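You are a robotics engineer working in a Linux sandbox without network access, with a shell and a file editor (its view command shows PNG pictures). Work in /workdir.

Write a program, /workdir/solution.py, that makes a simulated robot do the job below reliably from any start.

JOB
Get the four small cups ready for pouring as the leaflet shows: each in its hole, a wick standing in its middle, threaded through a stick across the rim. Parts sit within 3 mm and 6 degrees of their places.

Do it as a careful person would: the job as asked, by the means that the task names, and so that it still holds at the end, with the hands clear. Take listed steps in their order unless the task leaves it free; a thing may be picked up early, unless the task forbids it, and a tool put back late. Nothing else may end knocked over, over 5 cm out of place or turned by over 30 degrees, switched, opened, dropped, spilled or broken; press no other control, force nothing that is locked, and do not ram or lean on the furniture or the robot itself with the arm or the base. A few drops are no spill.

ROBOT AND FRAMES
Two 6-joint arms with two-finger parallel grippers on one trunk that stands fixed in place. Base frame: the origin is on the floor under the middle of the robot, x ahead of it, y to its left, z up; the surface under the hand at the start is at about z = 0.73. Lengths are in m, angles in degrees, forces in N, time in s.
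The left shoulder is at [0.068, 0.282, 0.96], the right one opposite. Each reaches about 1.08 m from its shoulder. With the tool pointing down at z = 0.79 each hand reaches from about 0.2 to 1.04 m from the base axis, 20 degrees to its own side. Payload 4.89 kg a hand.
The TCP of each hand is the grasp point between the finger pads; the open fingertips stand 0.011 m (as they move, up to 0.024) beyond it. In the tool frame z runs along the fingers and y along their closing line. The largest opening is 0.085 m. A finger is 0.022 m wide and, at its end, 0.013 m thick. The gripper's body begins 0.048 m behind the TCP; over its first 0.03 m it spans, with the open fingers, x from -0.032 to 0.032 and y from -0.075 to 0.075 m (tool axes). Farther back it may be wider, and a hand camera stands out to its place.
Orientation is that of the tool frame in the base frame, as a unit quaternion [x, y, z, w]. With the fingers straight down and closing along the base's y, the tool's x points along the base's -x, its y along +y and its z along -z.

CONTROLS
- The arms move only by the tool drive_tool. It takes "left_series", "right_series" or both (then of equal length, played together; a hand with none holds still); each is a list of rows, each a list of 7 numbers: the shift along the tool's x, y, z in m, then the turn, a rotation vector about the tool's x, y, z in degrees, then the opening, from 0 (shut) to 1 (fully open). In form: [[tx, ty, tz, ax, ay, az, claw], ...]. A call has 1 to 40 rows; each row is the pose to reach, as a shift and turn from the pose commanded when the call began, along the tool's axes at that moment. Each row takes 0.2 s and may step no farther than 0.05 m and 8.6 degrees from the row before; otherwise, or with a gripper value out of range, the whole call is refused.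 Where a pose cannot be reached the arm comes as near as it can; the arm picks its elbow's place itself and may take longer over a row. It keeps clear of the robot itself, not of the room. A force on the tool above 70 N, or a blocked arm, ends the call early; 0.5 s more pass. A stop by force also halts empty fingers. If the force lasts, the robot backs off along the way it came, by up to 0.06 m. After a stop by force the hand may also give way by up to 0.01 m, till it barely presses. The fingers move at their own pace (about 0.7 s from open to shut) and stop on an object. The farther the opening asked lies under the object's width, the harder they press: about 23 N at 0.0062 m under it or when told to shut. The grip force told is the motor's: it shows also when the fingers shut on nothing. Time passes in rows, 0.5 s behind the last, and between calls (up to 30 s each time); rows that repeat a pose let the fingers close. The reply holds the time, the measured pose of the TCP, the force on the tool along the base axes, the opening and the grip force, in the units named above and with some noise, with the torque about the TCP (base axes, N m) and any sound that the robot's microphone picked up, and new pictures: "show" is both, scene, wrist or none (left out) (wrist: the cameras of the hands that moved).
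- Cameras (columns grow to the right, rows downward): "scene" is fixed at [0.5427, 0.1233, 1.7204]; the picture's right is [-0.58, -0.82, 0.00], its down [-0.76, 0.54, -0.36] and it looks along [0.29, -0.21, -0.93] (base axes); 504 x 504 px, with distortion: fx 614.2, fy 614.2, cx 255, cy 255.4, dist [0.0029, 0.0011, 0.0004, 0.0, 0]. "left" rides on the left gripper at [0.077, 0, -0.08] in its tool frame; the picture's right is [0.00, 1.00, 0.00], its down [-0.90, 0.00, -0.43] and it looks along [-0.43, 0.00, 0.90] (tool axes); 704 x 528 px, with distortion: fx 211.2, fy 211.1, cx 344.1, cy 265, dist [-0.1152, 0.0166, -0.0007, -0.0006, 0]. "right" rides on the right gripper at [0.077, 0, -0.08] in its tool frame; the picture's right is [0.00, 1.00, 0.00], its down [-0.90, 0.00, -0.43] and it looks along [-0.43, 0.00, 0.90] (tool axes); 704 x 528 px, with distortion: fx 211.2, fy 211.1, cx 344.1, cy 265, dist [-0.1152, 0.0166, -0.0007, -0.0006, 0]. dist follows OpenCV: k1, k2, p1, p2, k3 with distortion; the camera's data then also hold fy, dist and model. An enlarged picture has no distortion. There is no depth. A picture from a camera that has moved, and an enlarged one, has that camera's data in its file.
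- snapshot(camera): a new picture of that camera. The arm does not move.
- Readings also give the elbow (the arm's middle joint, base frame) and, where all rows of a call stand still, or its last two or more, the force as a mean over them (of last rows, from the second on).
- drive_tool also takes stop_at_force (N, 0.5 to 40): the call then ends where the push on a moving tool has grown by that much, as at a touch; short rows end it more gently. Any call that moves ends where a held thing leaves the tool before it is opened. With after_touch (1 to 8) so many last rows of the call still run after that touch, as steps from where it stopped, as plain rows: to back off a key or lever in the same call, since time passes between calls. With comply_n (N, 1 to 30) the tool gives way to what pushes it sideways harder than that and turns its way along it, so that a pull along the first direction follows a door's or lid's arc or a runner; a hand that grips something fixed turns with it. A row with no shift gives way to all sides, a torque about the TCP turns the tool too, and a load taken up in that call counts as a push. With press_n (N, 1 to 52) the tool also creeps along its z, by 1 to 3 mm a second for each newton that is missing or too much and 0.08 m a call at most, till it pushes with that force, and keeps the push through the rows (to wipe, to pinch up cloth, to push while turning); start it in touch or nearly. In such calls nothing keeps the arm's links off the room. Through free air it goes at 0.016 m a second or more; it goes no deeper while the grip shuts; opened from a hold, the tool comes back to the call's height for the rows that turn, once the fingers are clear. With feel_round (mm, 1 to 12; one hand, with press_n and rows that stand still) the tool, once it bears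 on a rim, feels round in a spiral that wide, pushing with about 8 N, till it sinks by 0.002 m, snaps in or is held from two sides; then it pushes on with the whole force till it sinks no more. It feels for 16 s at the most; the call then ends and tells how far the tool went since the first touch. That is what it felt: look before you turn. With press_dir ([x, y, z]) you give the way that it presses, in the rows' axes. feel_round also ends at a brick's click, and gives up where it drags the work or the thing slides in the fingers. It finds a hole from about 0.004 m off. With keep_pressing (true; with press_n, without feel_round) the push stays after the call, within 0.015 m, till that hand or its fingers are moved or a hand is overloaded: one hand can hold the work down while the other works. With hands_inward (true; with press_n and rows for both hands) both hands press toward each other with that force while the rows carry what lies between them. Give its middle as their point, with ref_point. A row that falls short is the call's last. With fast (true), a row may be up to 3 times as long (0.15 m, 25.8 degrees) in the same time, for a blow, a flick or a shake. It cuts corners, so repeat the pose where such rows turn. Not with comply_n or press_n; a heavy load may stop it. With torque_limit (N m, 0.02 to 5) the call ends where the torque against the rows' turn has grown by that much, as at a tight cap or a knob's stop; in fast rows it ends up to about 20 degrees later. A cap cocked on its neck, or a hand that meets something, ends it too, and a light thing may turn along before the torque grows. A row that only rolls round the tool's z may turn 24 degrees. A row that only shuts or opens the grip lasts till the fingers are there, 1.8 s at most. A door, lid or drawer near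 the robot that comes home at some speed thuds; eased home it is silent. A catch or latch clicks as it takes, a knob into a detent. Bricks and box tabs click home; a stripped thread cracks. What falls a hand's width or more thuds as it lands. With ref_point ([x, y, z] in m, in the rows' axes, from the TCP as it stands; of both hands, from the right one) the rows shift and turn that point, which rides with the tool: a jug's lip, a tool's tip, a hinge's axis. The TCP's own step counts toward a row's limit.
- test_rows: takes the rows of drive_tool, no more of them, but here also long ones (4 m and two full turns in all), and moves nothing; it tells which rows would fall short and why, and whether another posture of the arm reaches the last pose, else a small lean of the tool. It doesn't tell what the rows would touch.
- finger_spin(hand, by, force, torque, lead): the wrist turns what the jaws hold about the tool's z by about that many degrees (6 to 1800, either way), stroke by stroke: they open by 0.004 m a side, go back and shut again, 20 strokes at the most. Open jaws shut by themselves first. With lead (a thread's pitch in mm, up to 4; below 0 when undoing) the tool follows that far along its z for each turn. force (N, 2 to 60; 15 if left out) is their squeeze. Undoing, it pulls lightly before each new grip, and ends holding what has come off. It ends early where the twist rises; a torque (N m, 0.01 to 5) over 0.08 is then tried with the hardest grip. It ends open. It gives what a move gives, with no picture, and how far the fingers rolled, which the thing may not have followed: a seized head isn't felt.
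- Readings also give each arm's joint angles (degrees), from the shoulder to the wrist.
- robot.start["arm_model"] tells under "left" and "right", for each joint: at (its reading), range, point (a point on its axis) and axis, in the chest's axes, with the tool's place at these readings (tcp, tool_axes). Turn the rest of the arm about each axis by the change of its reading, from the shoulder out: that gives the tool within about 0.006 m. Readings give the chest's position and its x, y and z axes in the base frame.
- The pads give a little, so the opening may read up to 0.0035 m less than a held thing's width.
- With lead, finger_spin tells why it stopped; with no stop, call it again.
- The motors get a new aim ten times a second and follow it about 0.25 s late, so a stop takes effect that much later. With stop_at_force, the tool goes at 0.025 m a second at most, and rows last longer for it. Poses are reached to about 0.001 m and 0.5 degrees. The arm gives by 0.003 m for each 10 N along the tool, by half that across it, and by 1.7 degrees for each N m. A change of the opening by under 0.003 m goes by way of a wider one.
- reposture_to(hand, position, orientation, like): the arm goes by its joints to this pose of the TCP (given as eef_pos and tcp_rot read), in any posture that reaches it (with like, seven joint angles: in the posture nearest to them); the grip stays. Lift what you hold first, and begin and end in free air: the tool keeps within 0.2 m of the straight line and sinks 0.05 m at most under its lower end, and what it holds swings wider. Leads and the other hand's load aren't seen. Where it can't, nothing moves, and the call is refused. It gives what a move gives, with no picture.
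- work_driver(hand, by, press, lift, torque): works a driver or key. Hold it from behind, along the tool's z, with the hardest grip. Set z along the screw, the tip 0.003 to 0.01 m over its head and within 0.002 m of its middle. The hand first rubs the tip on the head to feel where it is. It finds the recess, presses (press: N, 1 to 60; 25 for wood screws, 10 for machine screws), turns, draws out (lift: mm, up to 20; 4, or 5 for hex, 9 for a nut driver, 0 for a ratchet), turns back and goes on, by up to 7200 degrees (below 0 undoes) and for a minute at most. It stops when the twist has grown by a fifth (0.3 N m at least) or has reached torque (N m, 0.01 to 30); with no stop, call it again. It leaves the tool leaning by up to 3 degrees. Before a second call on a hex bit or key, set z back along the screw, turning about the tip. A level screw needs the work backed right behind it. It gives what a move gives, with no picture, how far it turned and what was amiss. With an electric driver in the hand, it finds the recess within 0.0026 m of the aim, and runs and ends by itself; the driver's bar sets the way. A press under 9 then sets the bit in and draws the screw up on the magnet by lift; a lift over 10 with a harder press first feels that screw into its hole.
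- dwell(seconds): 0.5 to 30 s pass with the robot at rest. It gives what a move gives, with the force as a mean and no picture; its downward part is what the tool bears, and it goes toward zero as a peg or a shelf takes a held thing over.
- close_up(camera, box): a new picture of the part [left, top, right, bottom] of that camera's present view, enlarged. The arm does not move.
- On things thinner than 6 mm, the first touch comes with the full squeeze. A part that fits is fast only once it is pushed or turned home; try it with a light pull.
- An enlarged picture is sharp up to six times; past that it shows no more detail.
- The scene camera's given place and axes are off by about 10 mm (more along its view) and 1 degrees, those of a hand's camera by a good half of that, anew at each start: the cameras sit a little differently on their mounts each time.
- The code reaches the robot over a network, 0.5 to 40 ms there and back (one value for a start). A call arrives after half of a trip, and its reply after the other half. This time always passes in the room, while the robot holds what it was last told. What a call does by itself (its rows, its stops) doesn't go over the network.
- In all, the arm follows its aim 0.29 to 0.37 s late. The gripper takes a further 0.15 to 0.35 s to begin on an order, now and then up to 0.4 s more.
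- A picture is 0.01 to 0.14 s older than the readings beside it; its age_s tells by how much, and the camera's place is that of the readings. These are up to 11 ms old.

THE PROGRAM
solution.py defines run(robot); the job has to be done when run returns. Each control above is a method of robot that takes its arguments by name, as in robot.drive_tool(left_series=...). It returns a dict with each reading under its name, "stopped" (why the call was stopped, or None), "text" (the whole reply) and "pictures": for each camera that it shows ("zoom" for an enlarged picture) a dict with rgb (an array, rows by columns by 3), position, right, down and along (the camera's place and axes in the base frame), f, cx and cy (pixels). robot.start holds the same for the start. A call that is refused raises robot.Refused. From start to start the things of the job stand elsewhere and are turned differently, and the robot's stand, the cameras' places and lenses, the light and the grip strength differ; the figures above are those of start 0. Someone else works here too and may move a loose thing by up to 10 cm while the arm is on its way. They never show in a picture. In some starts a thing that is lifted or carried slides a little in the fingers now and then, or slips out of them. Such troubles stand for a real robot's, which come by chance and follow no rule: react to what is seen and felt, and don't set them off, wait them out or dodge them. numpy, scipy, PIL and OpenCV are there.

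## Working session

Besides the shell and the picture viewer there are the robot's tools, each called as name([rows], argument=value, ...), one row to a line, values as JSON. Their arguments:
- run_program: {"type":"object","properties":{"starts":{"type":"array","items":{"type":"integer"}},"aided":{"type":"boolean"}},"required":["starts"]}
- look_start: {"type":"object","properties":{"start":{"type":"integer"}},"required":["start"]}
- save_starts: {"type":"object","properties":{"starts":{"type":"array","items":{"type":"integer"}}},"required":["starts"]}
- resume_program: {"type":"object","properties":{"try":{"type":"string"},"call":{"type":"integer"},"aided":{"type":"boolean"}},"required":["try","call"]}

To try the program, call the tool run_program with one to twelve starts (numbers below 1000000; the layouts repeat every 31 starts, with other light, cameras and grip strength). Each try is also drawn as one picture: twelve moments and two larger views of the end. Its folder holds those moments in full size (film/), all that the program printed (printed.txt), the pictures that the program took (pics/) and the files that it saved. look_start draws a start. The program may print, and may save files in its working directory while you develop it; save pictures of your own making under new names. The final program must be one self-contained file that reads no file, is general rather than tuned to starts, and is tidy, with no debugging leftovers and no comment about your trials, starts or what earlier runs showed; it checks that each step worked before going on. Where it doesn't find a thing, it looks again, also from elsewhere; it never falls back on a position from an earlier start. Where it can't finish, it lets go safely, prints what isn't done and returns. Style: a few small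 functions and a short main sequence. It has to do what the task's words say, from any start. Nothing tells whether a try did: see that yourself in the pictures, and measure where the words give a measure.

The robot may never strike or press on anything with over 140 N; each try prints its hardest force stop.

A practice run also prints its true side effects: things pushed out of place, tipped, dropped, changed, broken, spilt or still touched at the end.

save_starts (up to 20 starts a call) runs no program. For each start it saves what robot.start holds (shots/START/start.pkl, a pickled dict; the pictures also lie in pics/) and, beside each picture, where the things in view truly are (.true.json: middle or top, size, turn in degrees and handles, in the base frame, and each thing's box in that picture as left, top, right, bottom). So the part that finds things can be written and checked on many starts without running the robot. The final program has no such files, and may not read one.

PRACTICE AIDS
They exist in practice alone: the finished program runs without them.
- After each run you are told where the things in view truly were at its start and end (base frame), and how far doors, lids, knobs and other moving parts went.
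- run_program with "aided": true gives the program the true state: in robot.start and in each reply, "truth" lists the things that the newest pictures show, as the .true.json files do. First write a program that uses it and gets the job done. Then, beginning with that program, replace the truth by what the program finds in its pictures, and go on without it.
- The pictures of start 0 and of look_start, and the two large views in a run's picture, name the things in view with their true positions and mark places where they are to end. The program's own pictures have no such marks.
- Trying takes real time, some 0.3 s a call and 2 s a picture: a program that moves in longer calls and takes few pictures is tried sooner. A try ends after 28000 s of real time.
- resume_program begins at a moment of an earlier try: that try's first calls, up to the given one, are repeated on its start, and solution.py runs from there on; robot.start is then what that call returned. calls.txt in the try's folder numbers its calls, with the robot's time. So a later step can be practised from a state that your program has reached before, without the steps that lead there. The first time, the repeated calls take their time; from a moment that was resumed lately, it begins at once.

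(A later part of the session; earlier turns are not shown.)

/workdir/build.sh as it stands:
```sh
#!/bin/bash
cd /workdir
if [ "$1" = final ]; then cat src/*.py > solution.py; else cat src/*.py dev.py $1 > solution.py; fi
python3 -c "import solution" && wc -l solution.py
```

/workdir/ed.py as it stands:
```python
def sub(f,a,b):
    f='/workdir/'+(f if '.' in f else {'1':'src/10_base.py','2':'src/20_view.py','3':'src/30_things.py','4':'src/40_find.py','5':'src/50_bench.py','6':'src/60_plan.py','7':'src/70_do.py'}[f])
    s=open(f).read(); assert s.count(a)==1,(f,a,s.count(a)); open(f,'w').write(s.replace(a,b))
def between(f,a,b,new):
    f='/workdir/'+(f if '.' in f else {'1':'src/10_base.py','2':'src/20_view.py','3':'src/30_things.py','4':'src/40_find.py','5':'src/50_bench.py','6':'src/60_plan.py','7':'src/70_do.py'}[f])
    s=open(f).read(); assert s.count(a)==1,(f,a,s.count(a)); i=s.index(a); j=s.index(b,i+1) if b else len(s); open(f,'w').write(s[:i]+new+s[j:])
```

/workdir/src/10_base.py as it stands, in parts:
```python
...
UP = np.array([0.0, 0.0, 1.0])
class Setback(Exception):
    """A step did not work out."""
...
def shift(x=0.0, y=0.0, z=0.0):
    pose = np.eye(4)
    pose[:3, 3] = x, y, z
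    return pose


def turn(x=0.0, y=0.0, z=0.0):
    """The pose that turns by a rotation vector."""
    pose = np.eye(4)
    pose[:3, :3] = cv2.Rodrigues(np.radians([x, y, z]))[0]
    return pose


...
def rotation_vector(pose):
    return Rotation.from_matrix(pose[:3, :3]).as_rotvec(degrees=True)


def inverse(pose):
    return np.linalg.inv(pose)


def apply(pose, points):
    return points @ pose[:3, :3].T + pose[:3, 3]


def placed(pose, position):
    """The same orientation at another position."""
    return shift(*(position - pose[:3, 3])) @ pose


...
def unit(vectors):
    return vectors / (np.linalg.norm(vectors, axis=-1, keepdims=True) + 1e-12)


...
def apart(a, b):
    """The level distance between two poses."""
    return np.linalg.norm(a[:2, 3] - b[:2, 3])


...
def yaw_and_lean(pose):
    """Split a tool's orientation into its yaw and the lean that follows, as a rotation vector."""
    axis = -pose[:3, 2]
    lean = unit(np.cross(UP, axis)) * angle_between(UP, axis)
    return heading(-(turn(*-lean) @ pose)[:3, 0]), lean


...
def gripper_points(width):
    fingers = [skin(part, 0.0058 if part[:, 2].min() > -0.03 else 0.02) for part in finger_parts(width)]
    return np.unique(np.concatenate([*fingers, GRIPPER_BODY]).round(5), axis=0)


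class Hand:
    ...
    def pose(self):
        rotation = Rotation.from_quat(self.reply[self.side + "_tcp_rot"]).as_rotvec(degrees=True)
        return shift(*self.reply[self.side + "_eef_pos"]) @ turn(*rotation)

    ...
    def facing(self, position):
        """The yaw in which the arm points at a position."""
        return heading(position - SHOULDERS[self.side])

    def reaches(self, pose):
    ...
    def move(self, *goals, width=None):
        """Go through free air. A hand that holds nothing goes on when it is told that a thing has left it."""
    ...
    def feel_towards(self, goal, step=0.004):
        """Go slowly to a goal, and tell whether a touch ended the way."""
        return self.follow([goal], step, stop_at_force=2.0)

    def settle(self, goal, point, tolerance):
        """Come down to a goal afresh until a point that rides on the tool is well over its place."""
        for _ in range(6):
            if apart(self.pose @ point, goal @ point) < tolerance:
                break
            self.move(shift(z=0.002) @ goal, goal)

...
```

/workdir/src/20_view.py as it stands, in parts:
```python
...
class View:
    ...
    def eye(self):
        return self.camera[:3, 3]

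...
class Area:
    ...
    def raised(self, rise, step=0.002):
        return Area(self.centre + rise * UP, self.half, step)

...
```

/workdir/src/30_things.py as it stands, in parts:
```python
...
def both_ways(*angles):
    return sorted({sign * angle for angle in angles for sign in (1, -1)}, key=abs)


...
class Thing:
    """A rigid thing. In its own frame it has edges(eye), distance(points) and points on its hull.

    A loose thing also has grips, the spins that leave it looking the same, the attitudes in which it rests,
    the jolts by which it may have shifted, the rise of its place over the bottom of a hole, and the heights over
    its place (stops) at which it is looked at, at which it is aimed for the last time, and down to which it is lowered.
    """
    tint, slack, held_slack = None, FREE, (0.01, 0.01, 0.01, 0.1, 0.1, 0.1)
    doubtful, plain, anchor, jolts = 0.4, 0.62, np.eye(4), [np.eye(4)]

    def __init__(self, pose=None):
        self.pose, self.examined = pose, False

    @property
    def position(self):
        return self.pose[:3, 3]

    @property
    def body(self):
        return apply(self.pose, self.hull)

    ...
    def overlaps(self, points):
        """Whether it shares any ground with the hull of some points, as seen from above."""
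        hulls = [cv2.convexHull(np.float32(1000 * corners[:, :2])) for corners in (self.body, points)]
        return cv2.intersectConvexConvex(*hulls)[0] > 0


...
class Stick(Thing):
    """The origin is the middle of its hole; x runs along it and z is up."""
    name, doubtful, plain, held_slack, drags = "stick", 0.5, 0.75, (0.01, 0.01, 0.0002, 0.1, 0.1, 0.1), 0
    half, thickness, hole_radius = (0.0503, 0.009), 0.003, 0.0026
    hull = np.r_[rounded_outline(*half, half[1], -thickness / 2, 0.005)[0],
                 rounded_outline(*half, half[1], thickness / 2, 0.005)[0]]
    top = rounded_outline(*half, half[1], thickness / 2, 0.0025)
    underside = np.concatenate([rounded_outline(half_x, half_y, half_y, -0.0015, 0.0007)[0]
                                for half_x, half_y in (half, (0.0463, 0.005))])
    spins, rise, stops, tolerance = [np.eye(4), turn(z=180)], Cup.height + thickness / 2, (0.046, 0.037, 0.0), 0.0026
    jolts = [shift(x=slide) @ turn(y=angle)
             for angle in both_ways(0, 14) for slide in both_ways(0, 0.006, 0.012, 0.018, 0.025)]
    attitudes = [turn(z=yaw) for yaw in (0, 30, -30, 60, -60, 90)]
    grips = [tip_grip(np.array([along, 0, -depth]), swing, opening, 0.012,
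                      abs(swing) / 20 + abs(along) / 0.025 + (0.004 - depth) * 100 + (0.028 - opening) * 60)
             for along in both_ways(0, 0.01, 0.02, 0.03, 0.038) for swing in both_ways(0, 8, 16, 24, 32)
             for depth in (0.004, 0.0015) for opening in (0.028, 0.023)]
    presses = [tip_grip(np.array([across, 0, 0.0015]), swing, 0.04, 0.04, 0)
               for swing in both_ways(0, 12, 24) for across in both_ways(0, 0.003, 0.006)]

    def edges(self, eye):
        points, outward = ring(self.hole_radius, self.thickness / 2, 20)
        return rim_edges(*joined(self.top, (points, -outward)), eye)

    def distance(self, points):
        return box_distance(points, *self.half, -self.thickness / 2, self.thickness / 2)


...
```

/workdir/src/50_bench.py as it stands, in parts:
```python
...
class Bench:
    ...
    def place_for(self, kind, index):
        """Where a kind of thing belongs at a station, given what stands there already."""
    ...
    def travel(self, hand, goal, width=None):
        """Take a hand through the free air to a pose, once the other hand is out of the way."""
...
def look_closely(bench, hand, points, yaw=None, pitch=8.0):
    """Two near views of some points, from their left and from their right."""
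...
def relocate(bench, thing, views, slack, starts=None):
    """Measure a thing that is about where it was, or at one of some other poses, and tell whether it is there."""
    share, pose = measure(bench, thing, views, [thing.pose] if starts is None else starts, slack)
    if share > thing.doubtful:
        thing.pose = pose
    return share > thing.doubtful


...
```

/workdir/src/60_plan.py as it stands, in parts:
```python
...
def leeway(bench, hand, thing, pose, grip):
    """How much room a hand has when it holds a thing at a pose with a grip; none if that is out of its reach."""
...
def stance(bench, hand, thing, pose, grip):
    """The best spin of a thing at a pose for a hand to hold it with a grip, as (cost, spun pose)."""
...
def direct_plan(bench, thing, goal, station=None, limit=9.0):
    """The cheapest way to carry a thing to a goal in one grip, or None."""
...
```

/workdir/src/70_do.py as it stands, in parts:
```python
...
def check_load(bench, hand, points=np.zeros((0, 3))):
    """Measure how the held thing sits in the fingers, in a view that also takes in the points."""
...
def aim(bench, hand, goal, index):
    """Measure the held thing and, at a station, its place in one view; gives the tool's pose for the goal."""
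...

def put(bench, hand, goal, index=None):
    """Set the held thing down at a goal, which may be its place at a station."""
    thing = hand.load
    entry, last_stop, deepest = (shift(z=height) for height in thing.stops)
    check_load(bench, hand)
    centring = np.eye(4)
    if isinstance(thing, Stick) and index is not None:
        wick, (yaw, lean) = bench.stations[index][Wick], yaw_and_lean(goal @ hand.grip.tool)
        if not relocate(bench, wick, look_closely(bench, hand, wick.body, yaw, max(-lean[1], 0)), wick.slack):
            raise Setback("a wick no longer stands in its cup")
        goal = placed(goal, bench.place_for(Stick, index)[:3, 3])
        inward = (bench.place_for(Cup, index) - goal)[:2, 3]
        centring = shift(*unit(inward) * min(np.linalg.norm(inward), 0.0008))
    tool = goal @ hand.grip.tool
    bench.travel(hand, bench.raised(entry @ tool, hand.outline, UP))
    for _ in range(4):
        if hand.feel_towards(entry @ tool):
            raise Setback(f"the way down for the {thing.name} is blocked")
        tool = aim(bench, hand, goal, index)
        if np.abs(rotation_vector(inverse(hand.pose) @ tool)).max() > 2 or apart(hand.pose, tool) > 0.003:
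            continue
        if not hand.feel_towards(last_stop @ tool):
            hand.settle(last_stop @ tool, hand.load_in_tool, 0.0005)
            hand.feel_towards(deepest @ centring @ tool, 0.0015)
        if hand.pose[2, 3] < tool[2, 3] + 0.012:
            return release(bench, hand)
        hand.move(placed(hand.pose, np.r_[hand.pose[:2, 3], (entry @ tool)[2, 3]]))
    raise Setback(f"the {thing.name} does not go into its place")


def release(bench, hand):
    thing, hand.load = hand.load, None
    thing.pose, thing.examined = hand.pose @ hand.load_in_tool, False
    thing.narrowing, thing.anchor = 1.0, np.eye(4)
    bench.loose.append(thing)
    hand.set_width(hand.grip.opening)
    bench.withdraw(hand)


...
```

```bash
cd /workdir; cp -r src src_v6; python3 - <<'EOF'
from ed import *
between('7','def put(bench, hand, goal, index=None):','def release(', '''def hover(bench, hand, goal, index):
    """Bring the held thing over its goal until it is seen to hang right; gives the tool's pose for the goal."""
    tool = goal @ hand.grip.tool
    for _ in range(4):
        if hand.feel_towards(shift(z=hand.load.stops[0]) @ tool):
            raise Setback(f"the way down for the {hand.load.name} is blocked")
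        tool = aim(bench, hand, goal, index)
        if np.abs(rotation_vector(inverse(hand.pose) @ tool)).max() < 2 and apart(hand.pose, tool) < 0.003:
            return tool
    raise Setback(f"the {hand.load.name} does not keep still in the fingers")


def put(bench, hand, goal, index=None):
    """Set the held thing down at a goal, which may be its place at a station; where it catches, try a little aside."""
    thing = hand.load
    entry, last_stop, deepest = (shift(z=height) for height in thing.stops)
    check_load(bench, hand)
    centring = np.eye(4)
    if isinstance(thing, Stick) and index is not None:
        wick, (yaw, lean) = bench.stations[index][Wick], yaw_and_lean(goal @ hand.grip.tool)
        if not relocate(bench, wick, look_closely(bench, hand, wick.body, yaw, max(-lean[1], 0)), wick.slack):
            raise Setback("a wick no longer stands in its cup")
        goal = placed(goal, bench.place_for(Stick, index)[:3, 3])
        inward = (bench.place_for(Cup, index) - goal)[:2, 3]
        centring = shift(*unit(inward) * min(np.linalg.norm(inward), 0.0008))
    bench.travel(hand, bench.raised(entry @ goal @ hand.grip.tool, hand.outline, UP))
    for aside in thing.tries:
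        tool = shift(*aside * goal[:3, 0]) @ hover(bench, hand, goal, index)
        if not hand.feel_towards(last_stop @ tool):
            hand.settle(last_stop @ tool, hand.load_in_tool, 0.0005)
            hand.feel_towards(deepest @ centring @ tool, 0.0015)
        if hand.pose[2, 3] < tool[2, 3] + 0.012:
            return release(bench, hand)
        hand.move(placed(hand.pose, np.r_[hand.pose[:2, 3], (entry @ tool)[2, 3]]))
    raise Setback(f"the {thing.name} does not go into its place")


''')
sub('3','''    doubtful, plain, anchor, jolts = 0.4, 0.62, np.eye(4), [np.eye(4)]
''','''    doubtful, plain, anchor, jolts, tries = 0.4, 0.62, np.eye(4), [np.eye(4)], (0, 0, 0)
''')
sub('3','''    attitudes = [turn(z=yaw) for yaw in (0, 30, -30, 60, -60, 90)]
''','''    attitudes, tries = [turn(z=yaw) for yaw in (0, 30, -30, 60, -60, 90)], both_ways(0, 0.0013, 0.0026)
''')
EOF
cat ed.py; ./build.sh; time python3 tp.py 11 11/1 11/2 11/3 11/4 11/5
```

```text
def sub(f,a,b):
    f='/workdir/'+(f if '.' in f else {'1':'src/10_base.py','2':'src/20_view.py','3':'src/30_things.py','4':'src/40_find.py','5':'src/50_bench.py','6':'src/60_plan.py','7':'src/70_do.py'}[f])
    s=open(f).read(); assert s.count(a)==1,(f,a,s.count(a)); open(f,'w').write(s.replace(a,b))
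def between(f,a,b,new):
    f='/workdir/'+(f if '.' in f else {'1':'src/10_base.py','2':'src/20_view.py','3':'src/30_things.py','4':'src/40_find.py','5':'src/50_bench.py','6':'src/60_plan.py','7':'src/70_do.py'}[f])
    s=open(f).read(); assert s.count(a)==1,(f,a,s.count(a)); i=s.index(a); j=s.index(b,i+1) if b else len(s); open(f,'w').write(s[:i]+new+s[j:])
1826 solution.py
11 [4, 4, 4] 7s Cr1:0.7 Cl0:1.3 Cr3:0.2 Cr2:1.0 Wr3:0.9 Wl2:1.0 Wl1:0.5 Wl0:0.9 Sr0:1.9/3.4 Sr1:1.9/4.0 Sr2:2.2/4.0 NONE(['958.0 -250.0 731.5 yaw -85.00 tilt 0.0'])
11 [4, 4, 4] 7s Cr3:0.7 Cl2:1.1 Cr1:0.6 Cr0:0.9 Wr3:0.9 Wl2:1.0 Wl1:0.5 Wl0:0.9 Sr0:1.9/3.4 Sr1:1.9/4.0 Sr2:2.2/4.0 NONE(['957.2 -250.3 731.5 yaw -84.38 tilt 0.0'])
11 [4, 4, 4] 7s Cr2:0.7 Cl0:1.1 Cr3:0.6 Cr1:0.9 Wr3:0.9 Wl2:1.0 Wl1:0.5 Wl0:0.9 Sr0:1.9/3.4 Sr1:1.9/4.0 Sr2:2.2/4.0 NONE(['958.9 -249.9 731.5 yaw -84.16 tilt 0.0'])
11 [4, 4, 4] 7s Cr3:0.7 Cl0:1.2 Cr2:0.6 Cr1:0.9 Wr3:0.9 Wl2:1.0 Wl1:0.5 Wl0:0.9 Sr0:2.0/3.0 Sr1:1.8/4.5 Sr2:2.2/4.0 NONE(['957.3 -249.3 731.5 yaw -84.97 tilt 0.0'])
11 [4, 4, 4] 7s Cr0:0.7 Cl1:1.3 Cr3:0.2 Cr2:1.0 Wr3:0.9 Wl2:1.0 Wl1:0.5 Wl0:0.9 Sr0:1.9/3.3 Sr1:1.9/4.0 Sr2:2.2/4.0 NONE(['958.4 -250.4 731.5 yaw -85.54 tilt 0.0'])
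11 [4, 4, 4] 8s Cr1:0.7 Cl2:1.0 Cr3:0.6 Cr0:0.9 Wr3:0.9 Wl2:1.0 Wl1:0.5 Wl0:0.9 Sr0:1.9/3.4 Sr1:1.9/4.0 Sr2:2.2/4.0 NONE(['958.7 -250.4 731.5 yaw -85.48 tilt 0.0'])
real	0m45.336s
user	0m45.448s
sys	0m0.088s
```

```bash
cd /workdir; cat t25.py; time python3 t25.py; ls shots/11/pics
```

```text
from tp import *
b=layout(11);s=[t for t in b.loose if isinstance(t,Stick) and abs(t.position[0]-.958)<.003][0]
b.loose=[s];h=b.hands[1];P=s.pose
for dx in (0,.004,.008,.012,.016,.02):
  for dy in (0,-.02,-.04):
    pose=shift(dx,dy)@P;best=[]
    for g in s.grips:
        for spin in s.spins:
            tool=pose@spin@g.tool
            if not h.reaches(tool): continue
            room=b.room(tool,g.opening,[s])
            if room>0.0008:
                out=np.r_[gripper_points(g.opening), apply(inverse(g.tool), s.hull)]
                best.append((h.reaches(b.raised(tool,out)),h.reaches(shift(z=0.05)@tool),round(room*1000,1),round(g.cost,1),abs(tool[2,1])>0.01))
    print(dx,dy,len(best),'full',sorted([x[2:] for x in best if x[0]],reverse=True)[:2],'half',sorted([x[2:] for x in best if x[1]],reverse=True)[:2])
0 0 0 full [] half []
0 -0.02 0 full [] half []
0 -0.04 0 full [] half []
0.004 0 18 full [] half [(np.float64(1.9), 2.5, np.False_), (np.float64(1.9), 2.5, np.False_)]
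0.004 -0.02 20 full [] half [(np.float64(1.9), 2.5, np.False_), (np.float64(1.9), 2.5, np.False_)]
0.004 -0.04 22 full [] half [(np.float64(1.9), 2.5, np.False_), (np.float64(1.9), 2.5, np.False_)]
0.008 0 76 full [] half [(np.float64(4.0), 2.9, np.False_), (np.float64(4.0), 2.9, np.False_)]
0.008 -0.02 106 full [] half [(np.float64(4.0), 2.9, np.False_), (np.float64(4.0), 2.9, np.False_)]
0.008 -0.04 124 full [] half [(np.float64(4.0), 2.9, np.False_), (np.float64(4.0), 2.9, np.False_)]
0.012 0 0 full [] half []
0.012 -0.02 80 full [] half []
0.012 -0.04 150 full [] half [(np.float64(2.6), 3.0, np.False_), (np.float64(2.6), 3.0, np.False_)]
0.016 0 0 full [] half []
0.016 -0.02 0 full [] half []
0.016 -0.04 0 full [] half []
0.02 0 0 full [] half []
0.02 -0.02 0 full [] half []
0.02 -0.04 0 full [] half []
000_left.json
000_left.png
000_left.true.json
000_right.json
000_right.png
000_right.true.json
000_scene.json
000_scene.png
000_scene.true.json
real	0m9.672s
user	0m9.726s
sys	0m0.104s
```

View /workdir/shots/11/pics/000_scene.png

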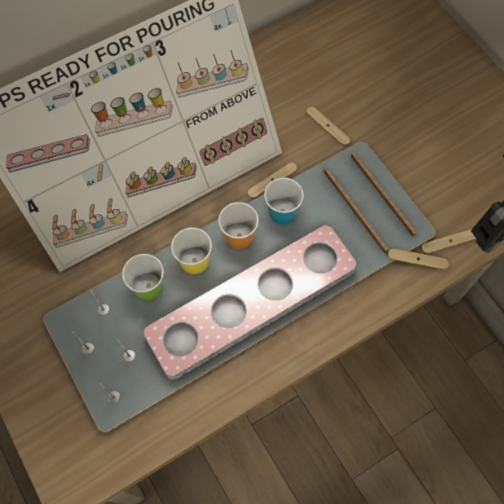

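```bash
cd /workdir; python3 - <<'EOF'
from ed import *
between('6','def leeway(','def stance(', '''def leeway(bench, hand, thing, pose, grip):
    """How much room a hand has when it holds a thing at a pose with a grip; none if that is out of its reach.

    It counts as little where the arm is so stretched that it has to draw in while it lifts.
    """
    tool = pose @ grip.tool
    if not (hand.reaches(tool) and hand.reaches(shift(z=0.04) @ tool)):
        return 0.0
    underlay = [other for other in bench.things if isinstance(thing, Stick) and isinstance(other, Cup)
                and pose[2, 3] > other.body[:, 2].max() - 0.002 and other.overlaps(apply(pose, thing.hull))]
    room = bench.room(tool, grip.opening, [thing, *underlay])
    outline = np.r_[gripper_points(grip.opening), apply(inverse(grip.tool), thing.hull)]
    return room if room <= 0 or hand.reaches(bench.raised(tool, outline)) else min(room, 0.0031)


''')
EOF
./build.sh; (python3 tp.py 11 11/1 11/2 11/3 11/4 11/5 $(seq 0 10) > o1.txt &  python3 tp.py $(seq 12 30) > o2.txt; wait); cat o1.txt o2.txt | sed 's/Cr.*W[lr]0:[0-9.]* //; s/Cl.*W[lr]0:[0-9.]* //'
```

```text
1829 solution.py
11 [4, 4, 4] 6s Sr0:1.9/3.4 Sr1:1.9/4.0 Sr2:2.1/3.1 DRAG(r t0 [10. -8.]) Sr3:3.7/2.1
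11 [4, 4, 4] 7s Sr0:1.9/3.4 Sr1:1.9/4.0 Sr2:2.0/3.1 DRAG(r t0 [10. -8.]) DRAG(r t0 [  1. -13.]) Sr3:3.7/2.1
11 [4, 4, 4] 8s Sr0:1.9/3.4 Sr1:1.9/4.0 Sr2:2.1/3.1 DRAG(r t0 [ 11. -28.]) Sr3:3.5/2.6
11 [4, 4, 4] 7s Sr0:2.0/3.0 Sr1:1.8/4.5 Sr2:2.1/3.1 DRAG(r t0 [10. -8.]) DRAG(r t0 [  1. -13.]) Sr3:3.7/2.0
11 [4, 4, 4] 5s Sr0:1.9/3.3 Sr1:1.9/4.0 Sr2:2.0/3.1 DRAG(r t0 [10. -8.]) Sr3:3.7/2.2
11 [4, 4, 4] 5s Sr0:1.9/3.4 Sr1:1.9/4.0 Sr2:2.0/3.1 DRAG(r t0 [10. -8.]) Sr3:3.6/2.4
0 [4, 4, 4] 2s Sr0:2.0/4.0 Sr1:2.8/3.1 Sr2:2.9/3.1 DRAG(r t33 [  0. -30.]) Sr3:1.9/2.5
1 [4, 4, 4] 5s Sr0:1.2/13.1 Sr1:1.9/3.6 Sr2:1.7/4.0 DRAG(r t0 [ -1. -30.]) Sr3:1.4/4.0
2 [4, 4, 4] 1s Sl0:1.6/4.0 Sr1:1.2/13.1 Sr2:1.6/4.9 Sr3:1.1/13.1
3 [4, 4, 4] 1s Sr0:1.7/4.3 Sr1:1.5/4.9 Sr2:2.3/4.0 Sr3:1.9/4.0
4 [4, 4, 4] 1s Sr0:1.8/4.1 Sr1:1.7/4.0 Sr2:2.3/4.1 DRAG(r t30 [13. -0.]) Sr3:2.7/4.0
5 [4, 4, 4] 1s Sr0:1.8/4.0 Sr1:2.0/5.6 Sr2:1.9/3.1 Sr3:2.3/3.7
6 [4, 4, 4] 1s Sr0:1.5/6.5 Sr1:1.7/4.0 Sr2:1.8/3.9 Sr3:2.2/4.0
7 [4, 4, 4] 1s Sr0:1.6/4.1 Sr1:2.5/4.0 DRAG(r t0 [12. -4.]) Sr2:1.9/4.0 Sr3:2.0/4.1
8 [4, 4, 4] 2s Sr0:1.3/9.4 Sr1:3.1/3.6 Sr2:2.8/3.1 DRAG(r t24 [ -2. -13.]) Sr3:2.3/4.0
9 [4, 4, 4] 1s Cl0:0.8 Sr0:1.7/5.3 Sr1:2.2/3.1 Sr2:1.8/4.1 Sr3:2.0/3.1
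10 [4, 4, 4] 1s Sr0:2.0/2.9 Sr1:2.4/4.0 Sr2:2.8/4.2 Sr3:2.6/3.2
12 [4, 4, 4] 1s Sr0:1.8/3.9 Sr1:1.6/4.3 Sr2:2.2/4.0 DRAG(r t0 [  3. -13.]) Sr3:1.8/3.9
13 [4, 4, 4] 3s Cl2:0.6 Cl0:0.8 Sr0:1.4/7.3 Sr1:1.9/4.0 Sr2:2.5/3.1 Sl3:3.3/3.0
14 [4, 4, 4] 1s Sr0:1.7/4.0 Sr1:1.2/13.1 Sr2:1.8/3.1 Sr3:2.3/2.3
15 [4, 4, 4] 2s Sr0:2.2/2.7 Sr1:1.8/4.0 Sr2:2.9/3.2 Sr3:2.8/3.0
16 [4, 4, 4] 0s Sr0:1.3/11.6 Sr1:1.9/3.9 Sr2:1.1/5.4 Sr3:1.9/4.0
17 [4, 4, 4] 3s Sr0:1.2/13.1 Sr1:1.5/4.7 Sr2:2.5/3.1 Sr3:3.1/3.4
18 [4, 4, 4] 12s Sr0:2.1/4.0 Sr1:1.5/4.0 SrREL(840.0 -220.0 740.5 yaw 30.00 tilt 0.0):2.5/4.0 Sr2:1.5/3.9 Sr3:2.6/8.3
19 [4, 4, 4] 9s Sr0:1.6/4.0 Sr1:1.5/4.0 DRAG(r t0 [-5. 12.]) Sr2:2.4/3.6 DRAG(r t0 [-30.  -1.]) DRAG(r t0 [-10.   9.]) Sr3:3.2/4.0
20 [4, 4, 4] 11s Sr0:1.8/4.0 Sr1:1.8/4.0 Sr2:1.9/5.8 DRAG(r t0 [-90.  -5.]) DRAG(r t0 [-10.   9.]) DRAG(r t0 [ -9. -10.]) Sr3:3.3/3.2
21 [4, 4, 4] 0s Sr0:1.2/13.1 Sr1:1.7/3.9 Sr2:1.6/4.3 Sr3:1.5/4.0
22 [4, 4, 4] 1s Sl0:1.6/4.0 Sr1:1.5/4.6 Sr2:1.5/5.6 Sr3:3.1/4.0
23 [4, 4, 4] 3s Sr0:1.6/4.0 Sr1:1.6/4.0 Sr2:1.1/4.7 Sr3:3.1/3.7
24 [4, 4, 4] 1s Sr0:1.6/4.0 Sr1:1.8/3.1 Sr2:1.2/13.1 Sr3:1.6/4.0
25 [4, 4, 4] 1s Sr0:1.0/6.0 Sr1:1.8/4.0 Sr2:1.5/3.9 Sr3:2.3/4.0
26 [4, 4, 4] 2s Cl1:0.6 Cl2:1.1 Sl0:1.7/3.1 Sr1:2.6/4.0 Sr2:2.8/3.1 Sr3:3.3/4.0
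27 [4, 4, 4] 1s Sl0:1.3/3.8 Sr1:1.7/5.7 Sr2:1.7/4.1 Sr3:2.4/4.0
28 [4, 4, 4] 1s Sr0:1.5/5.0 Sr1:1.5/5.0 Sr2:2.3/4.0 Sr3:2.0/3.1
29 [4, 4, 4] 1s Sr0:2.2/3.4 Sr1:2.3/5.5 Sr2:2.6/4.0 DRAG(r t30 [10. -8.]) Sr3:1.7/4.0
30 [4, 4, 4] 16s Cl1:1.0 Cl3:0.7 Sr0:2.6/4.7 Sr1:2.8/3.9 Sr2:2.4/3.1 DRAG(r t0 [-58.  17.]) DRAG(r t0 [-29.   8.]) Sl3:4.5/3.5
```

```bash
cd /workdir; python3 - <<'EOF'
from ed import *
between('6','def leeway(','def direct_plan(', '''def leeway(bench, hand, thing, pose, grip):
    """How much room a hand has when it holds a thing at a pose with a grip; none if it cannot lift it from there."""
    tool = pose @ grip.tool
    if not (hand.reaches(tool) and hand.reaches(shift(z=0.04) @ tool)):
        return 0.0
    underlay = [other for other in bench.things if isinstance(thing, Stick) and isinstance(other, Cup)
                and pose[2, 3] > other.body[:, 2].max() - 0.002 and other.overlaps(apply(pose, thing.hull))]
    return bench.room(tool, grip.opening, [thing, *underlay])


def stance(bench, hand, thing, pose, grip):
    """The best spin of a thing at a pose for a hand to hold it with a grip, as (cost, spun pose).

    A twisted wrist, little room, and an arm so stretched that it has to draw in while it lifts add to the cost.
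    """
    options, best = [], (np.inf, None)
    for spin in thing.spins:
        tool = pose @ spin @ grip.tool
        if tool[2, 2] < -0.5 and abs(tool[2, 1]) < 0.4:
            options.append((abs(yaw_and_lean(tool)[0] - hand.facing(tool[:3, 3])) / 150, pose @ spin))
    for twist, spun in sorted(options, key=lambda option: option[0]):
        room = leeway(bench, hand, thing, spun, grip) if twist + 0.7 < best[0] else 0.0
        if room > 0.0008:
            outline = np.r_[gripper_points(grip.opening), apply(inverse(grip.tool), thing.hull)]
            stretched = not hand.reaches(bench.raised(spun @ grip.tool, outline))
            best = min(best, (twist + 0.003 / room + 1.5 * stretched, spun), key=lambda option: option[0])
    return best


''')
EOF
./build.sh; (python3 tp.py 11 11/1 11/2 11/3 11/4 11/5 $(seq 0 10) > o1.txt &  python3 tp.py $(seq 12 30) > o2.txt; wait); cat o1.txt o2.txt | sed 's/Cr.*W[lr]0:[0-9.]* //; s/Cl.*W[lr]0:[0-9.]* //'
```

```text
1828 solution.py
11 [4, 4, 4] 6s Sr0:1.9/3.4 Sr1:1.9/4.0 Sr2:2.2/4.0 DRAG(r t0 [10. -8.]) Sr3:5.2/2.1
11 [4, 4, 4] 7s Sr0:1.9/3.4 Sr1:1.9/4.0 Sr2:2.2/4.0 DRAG(r t0 [10. -8.]) DRAG(r t0 [  1. -13.]) Sr3:5.2/2.1
11 [4, 4, 4] 7s Sr0:1.9/3.4 Sr1:1.9/4.0 Sr2:2.2/4.0 DRAG(r t0 [ 11. -28.]) Sr3:5.0/2.6
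11 [4, 4, 4] 7s Sr0:2.0/3.0 Sr1:1.8/4.5 Sr2:2.2/4.0 DRAG(r t0 [10. -8.]) DRAG(r t0 [  1. -13.]) Sr3:5.2/2.0
11 [4, 4, 4] 5s Sr0:1.9/3.3 Sr1:1.9/4.0 Sr2:2.2/4.0 DRAG(r t0 [10. -8.]) Sr3:5.2/2.2
11 [4, 4, 4] 6s Sr0:1.9/3.4 Sr1:1.9/4.0 Sr2:2.2/4.0 DRAG(r t0 [10. -8.]) Sr3:5.1/2.4
0 [4, 4, 4] 2s Sr0:2.0/4.0 Sr1:3.0/4.0 Sr2:3.1/3.8 DRAG(r t33 [  0. -30.]) Sr3:1.9/2.5
1 [4, 4, 4] 6s Sr0:1.2/13.1 Sr1:1.9/3.6 Sr2:1.7/4.0 DRAG(r t0 [ -1. -30.]) Sr3:1.4/4.0
2 [4, 4, 4] 0s Sl0:1.6/4.0 Sr1:1.2/13.1 Sr2:1.6/4.9 Sr3:1.1/13.1
3 [4, 4, 4] 1s Sr0:1.7/4.3 Sr1:1.5/4.9 Sr2:2.3/4.0 Sr3:1.9/4.0
4 [4, 4, 4] 1s Sr0:1.8/4.1 Sr1:1.7/4.0 Sr2:2.3/4.1 DRAG(r t30 [13. -0.]) Sr3:2.7/4.0
5 [4, 4, 4] 1s Sr0:1.8/4.0 Sr1:2.0/5.6 Sr2:2.4/3.7 Sr3:2.0/3.9
6 [4, 4, 4] 1s Sr0:1.5/6.5 Sr1:1.7/4.0 Sr2:1.8/3.9 Sr3:2.2/4.0
7 [4, 4, 4] 2s Sr0:1.6/4.1 Sr1:2.5/4.0 DRAG(r t0 [12. -4.]) Sr2:1.9/4.0 Sr3:2.0/4.1
8 [4, 4, 4] 4s Sr0:1.3/9.4 Sr1:3.1/3.6 Sr2:4.2/3.9 DRAG(r t24 [ -2. -13.]) Sr3:2.3/4.0
9 [4, 4, 4] 2s Cl0:0.8 Sr0:1.7/5.3 Sr1:1.8/4.1 Sr2:2.2/4.0 Sr3:2.9/5.6
10 [4, 4, 4] 2s Sr0:2.0/2.9 Sr1:2.4/4.0 Sr2:2.8/4.2 Sr3:2.6/3.2
12 [4, 4, 4] 1s Cl2:0.7 Cl3:1.6 Sr0:1.8/3.9 Sr1:1.6/4.3 Sr2:2.2/4.0 DRAG(r t0 [  3. -13.]) Sr3:1.8/3.9
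13 [4, 4, 4] 3s Cl2:0.6 Cl0:0.8 Sr0:1.4/7.3 Sr1:1.9/4.0 Sr2:3.2/4.0 Sr3:3.3/2.1
14 [4, 4, 4] 1s Sr0:1.7/4.0 Sr1:1.2/13.1 Sr2:2.3/2.3 Sr3:1.9/4.4
15 [4, 4, 4] 2s Sr0:2.2/2.7 Sr1:1.8/4.0 Sr2:2.9/3.2 Sr3:2.8/3.0
16 [4, 4, 4] 0s Sr0:1.3/11.6 Sr1:1.9/3.9 Sr2:1.1/5.4 Sr3:1.9/4.0
17 [4, 4, 4] 3s Sr0:1.2/13.1 Sr1:1.5/4.7 Sr2:2.7/4.0 Sr3:3.1/3.4
18 [4, 4, 4] 10s Sr0:2.1/4.0 Sr1:1.5/4.0 SrREL(840.0 -220.0 740.5 yaw 30.00 tilt 0.0):2.5/4.0 Sr2:1.5/3.9 Sr3:2.6/8.3
19 [4, 4, 4] 8s Sr0:1.6/4.0 Sr1:1.5/4.0 DRAG(r t0 [-5. 12.]) Sr2:2.4/3.6 DRAG(r t0 [-30.  -1.]) DRAG(r t0 [-10.   9.]) Sr3:3.2/4.0
20 [4, 4, 4] 10s Sr0:1.8/4.0 Sr1:1.8/4.0 Sr2:1.9/5.8 DRAG(r t0 [-90.  -5.]) DRAG(r t0 [-10.   9.]) DRAG(r t0 [ -9. -10.]) Sr3:3.3/3.2
21 [4, 4, 4] 0s Sr0:1.2/13.1 Sr1:1.7/3.9 Sr2:1.6/4.3 Sr3:1.5/4.0
22 [4, 4, 4] 1s Sl0:1.6/4.0 Sr1:1.5/4.6 Sr2:1.5/5.6 Sr3:3.1/4.0
23 [4, 4, 4] 4s Sr0:1.6/4.0 Sr1:1.6/4.0 Sr2:1.1/4.7 Sr3:3.1/3.7
24 [4, 4, 4] 1s Sr0:1.6/4.0 Sr1:1.2/13.1 Sr2:2.0/4.0 Sr3:1.6/4.0
25 [4, 4, 4] 1s Sr0:1.0/6.0 Sr1:1.8/4.0 Sr2:1.5/3.9 Sr3:2.3/4.0
26 [4, 4, 4] 4s Cl1:0.6 Cl2:1.1 Sr0:2.0/4.2 Sr1:2.6/4.0 Sr2:3.4/4.0 Sr3:3.4/4.0
27 [4, 4, 4] 1s Sl0:1.3/3.8 Sr1:1.7/5.7 Sr2:1.7/4.1 Sr3:2.4/4.0
28 [4, 4, 4] 1s Sr0:1.5/5.0 Sr1:1.5/5.0 Sr2:2.3/4.0 Sr3:2.6/4.0
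29 [4, 4, 4] 2s Sr0:2.2/3.4 Sr1:2.3/5.5 Sr2:2.6/4.0 DRAG(r t30 [10. -8.]) Sr3:1.7/4.0
30 [4, 4, 4] 22s Cl1:1.0 Cl3:0.7 Sr0:2.6/4.7 Sr1:2.8/3.9 Sr2:2.4/4.9 DRAG(r t0 [-58.  17.]) DRAG(r t0 [-29.   8.]) Sl3:4.5/3.5
```

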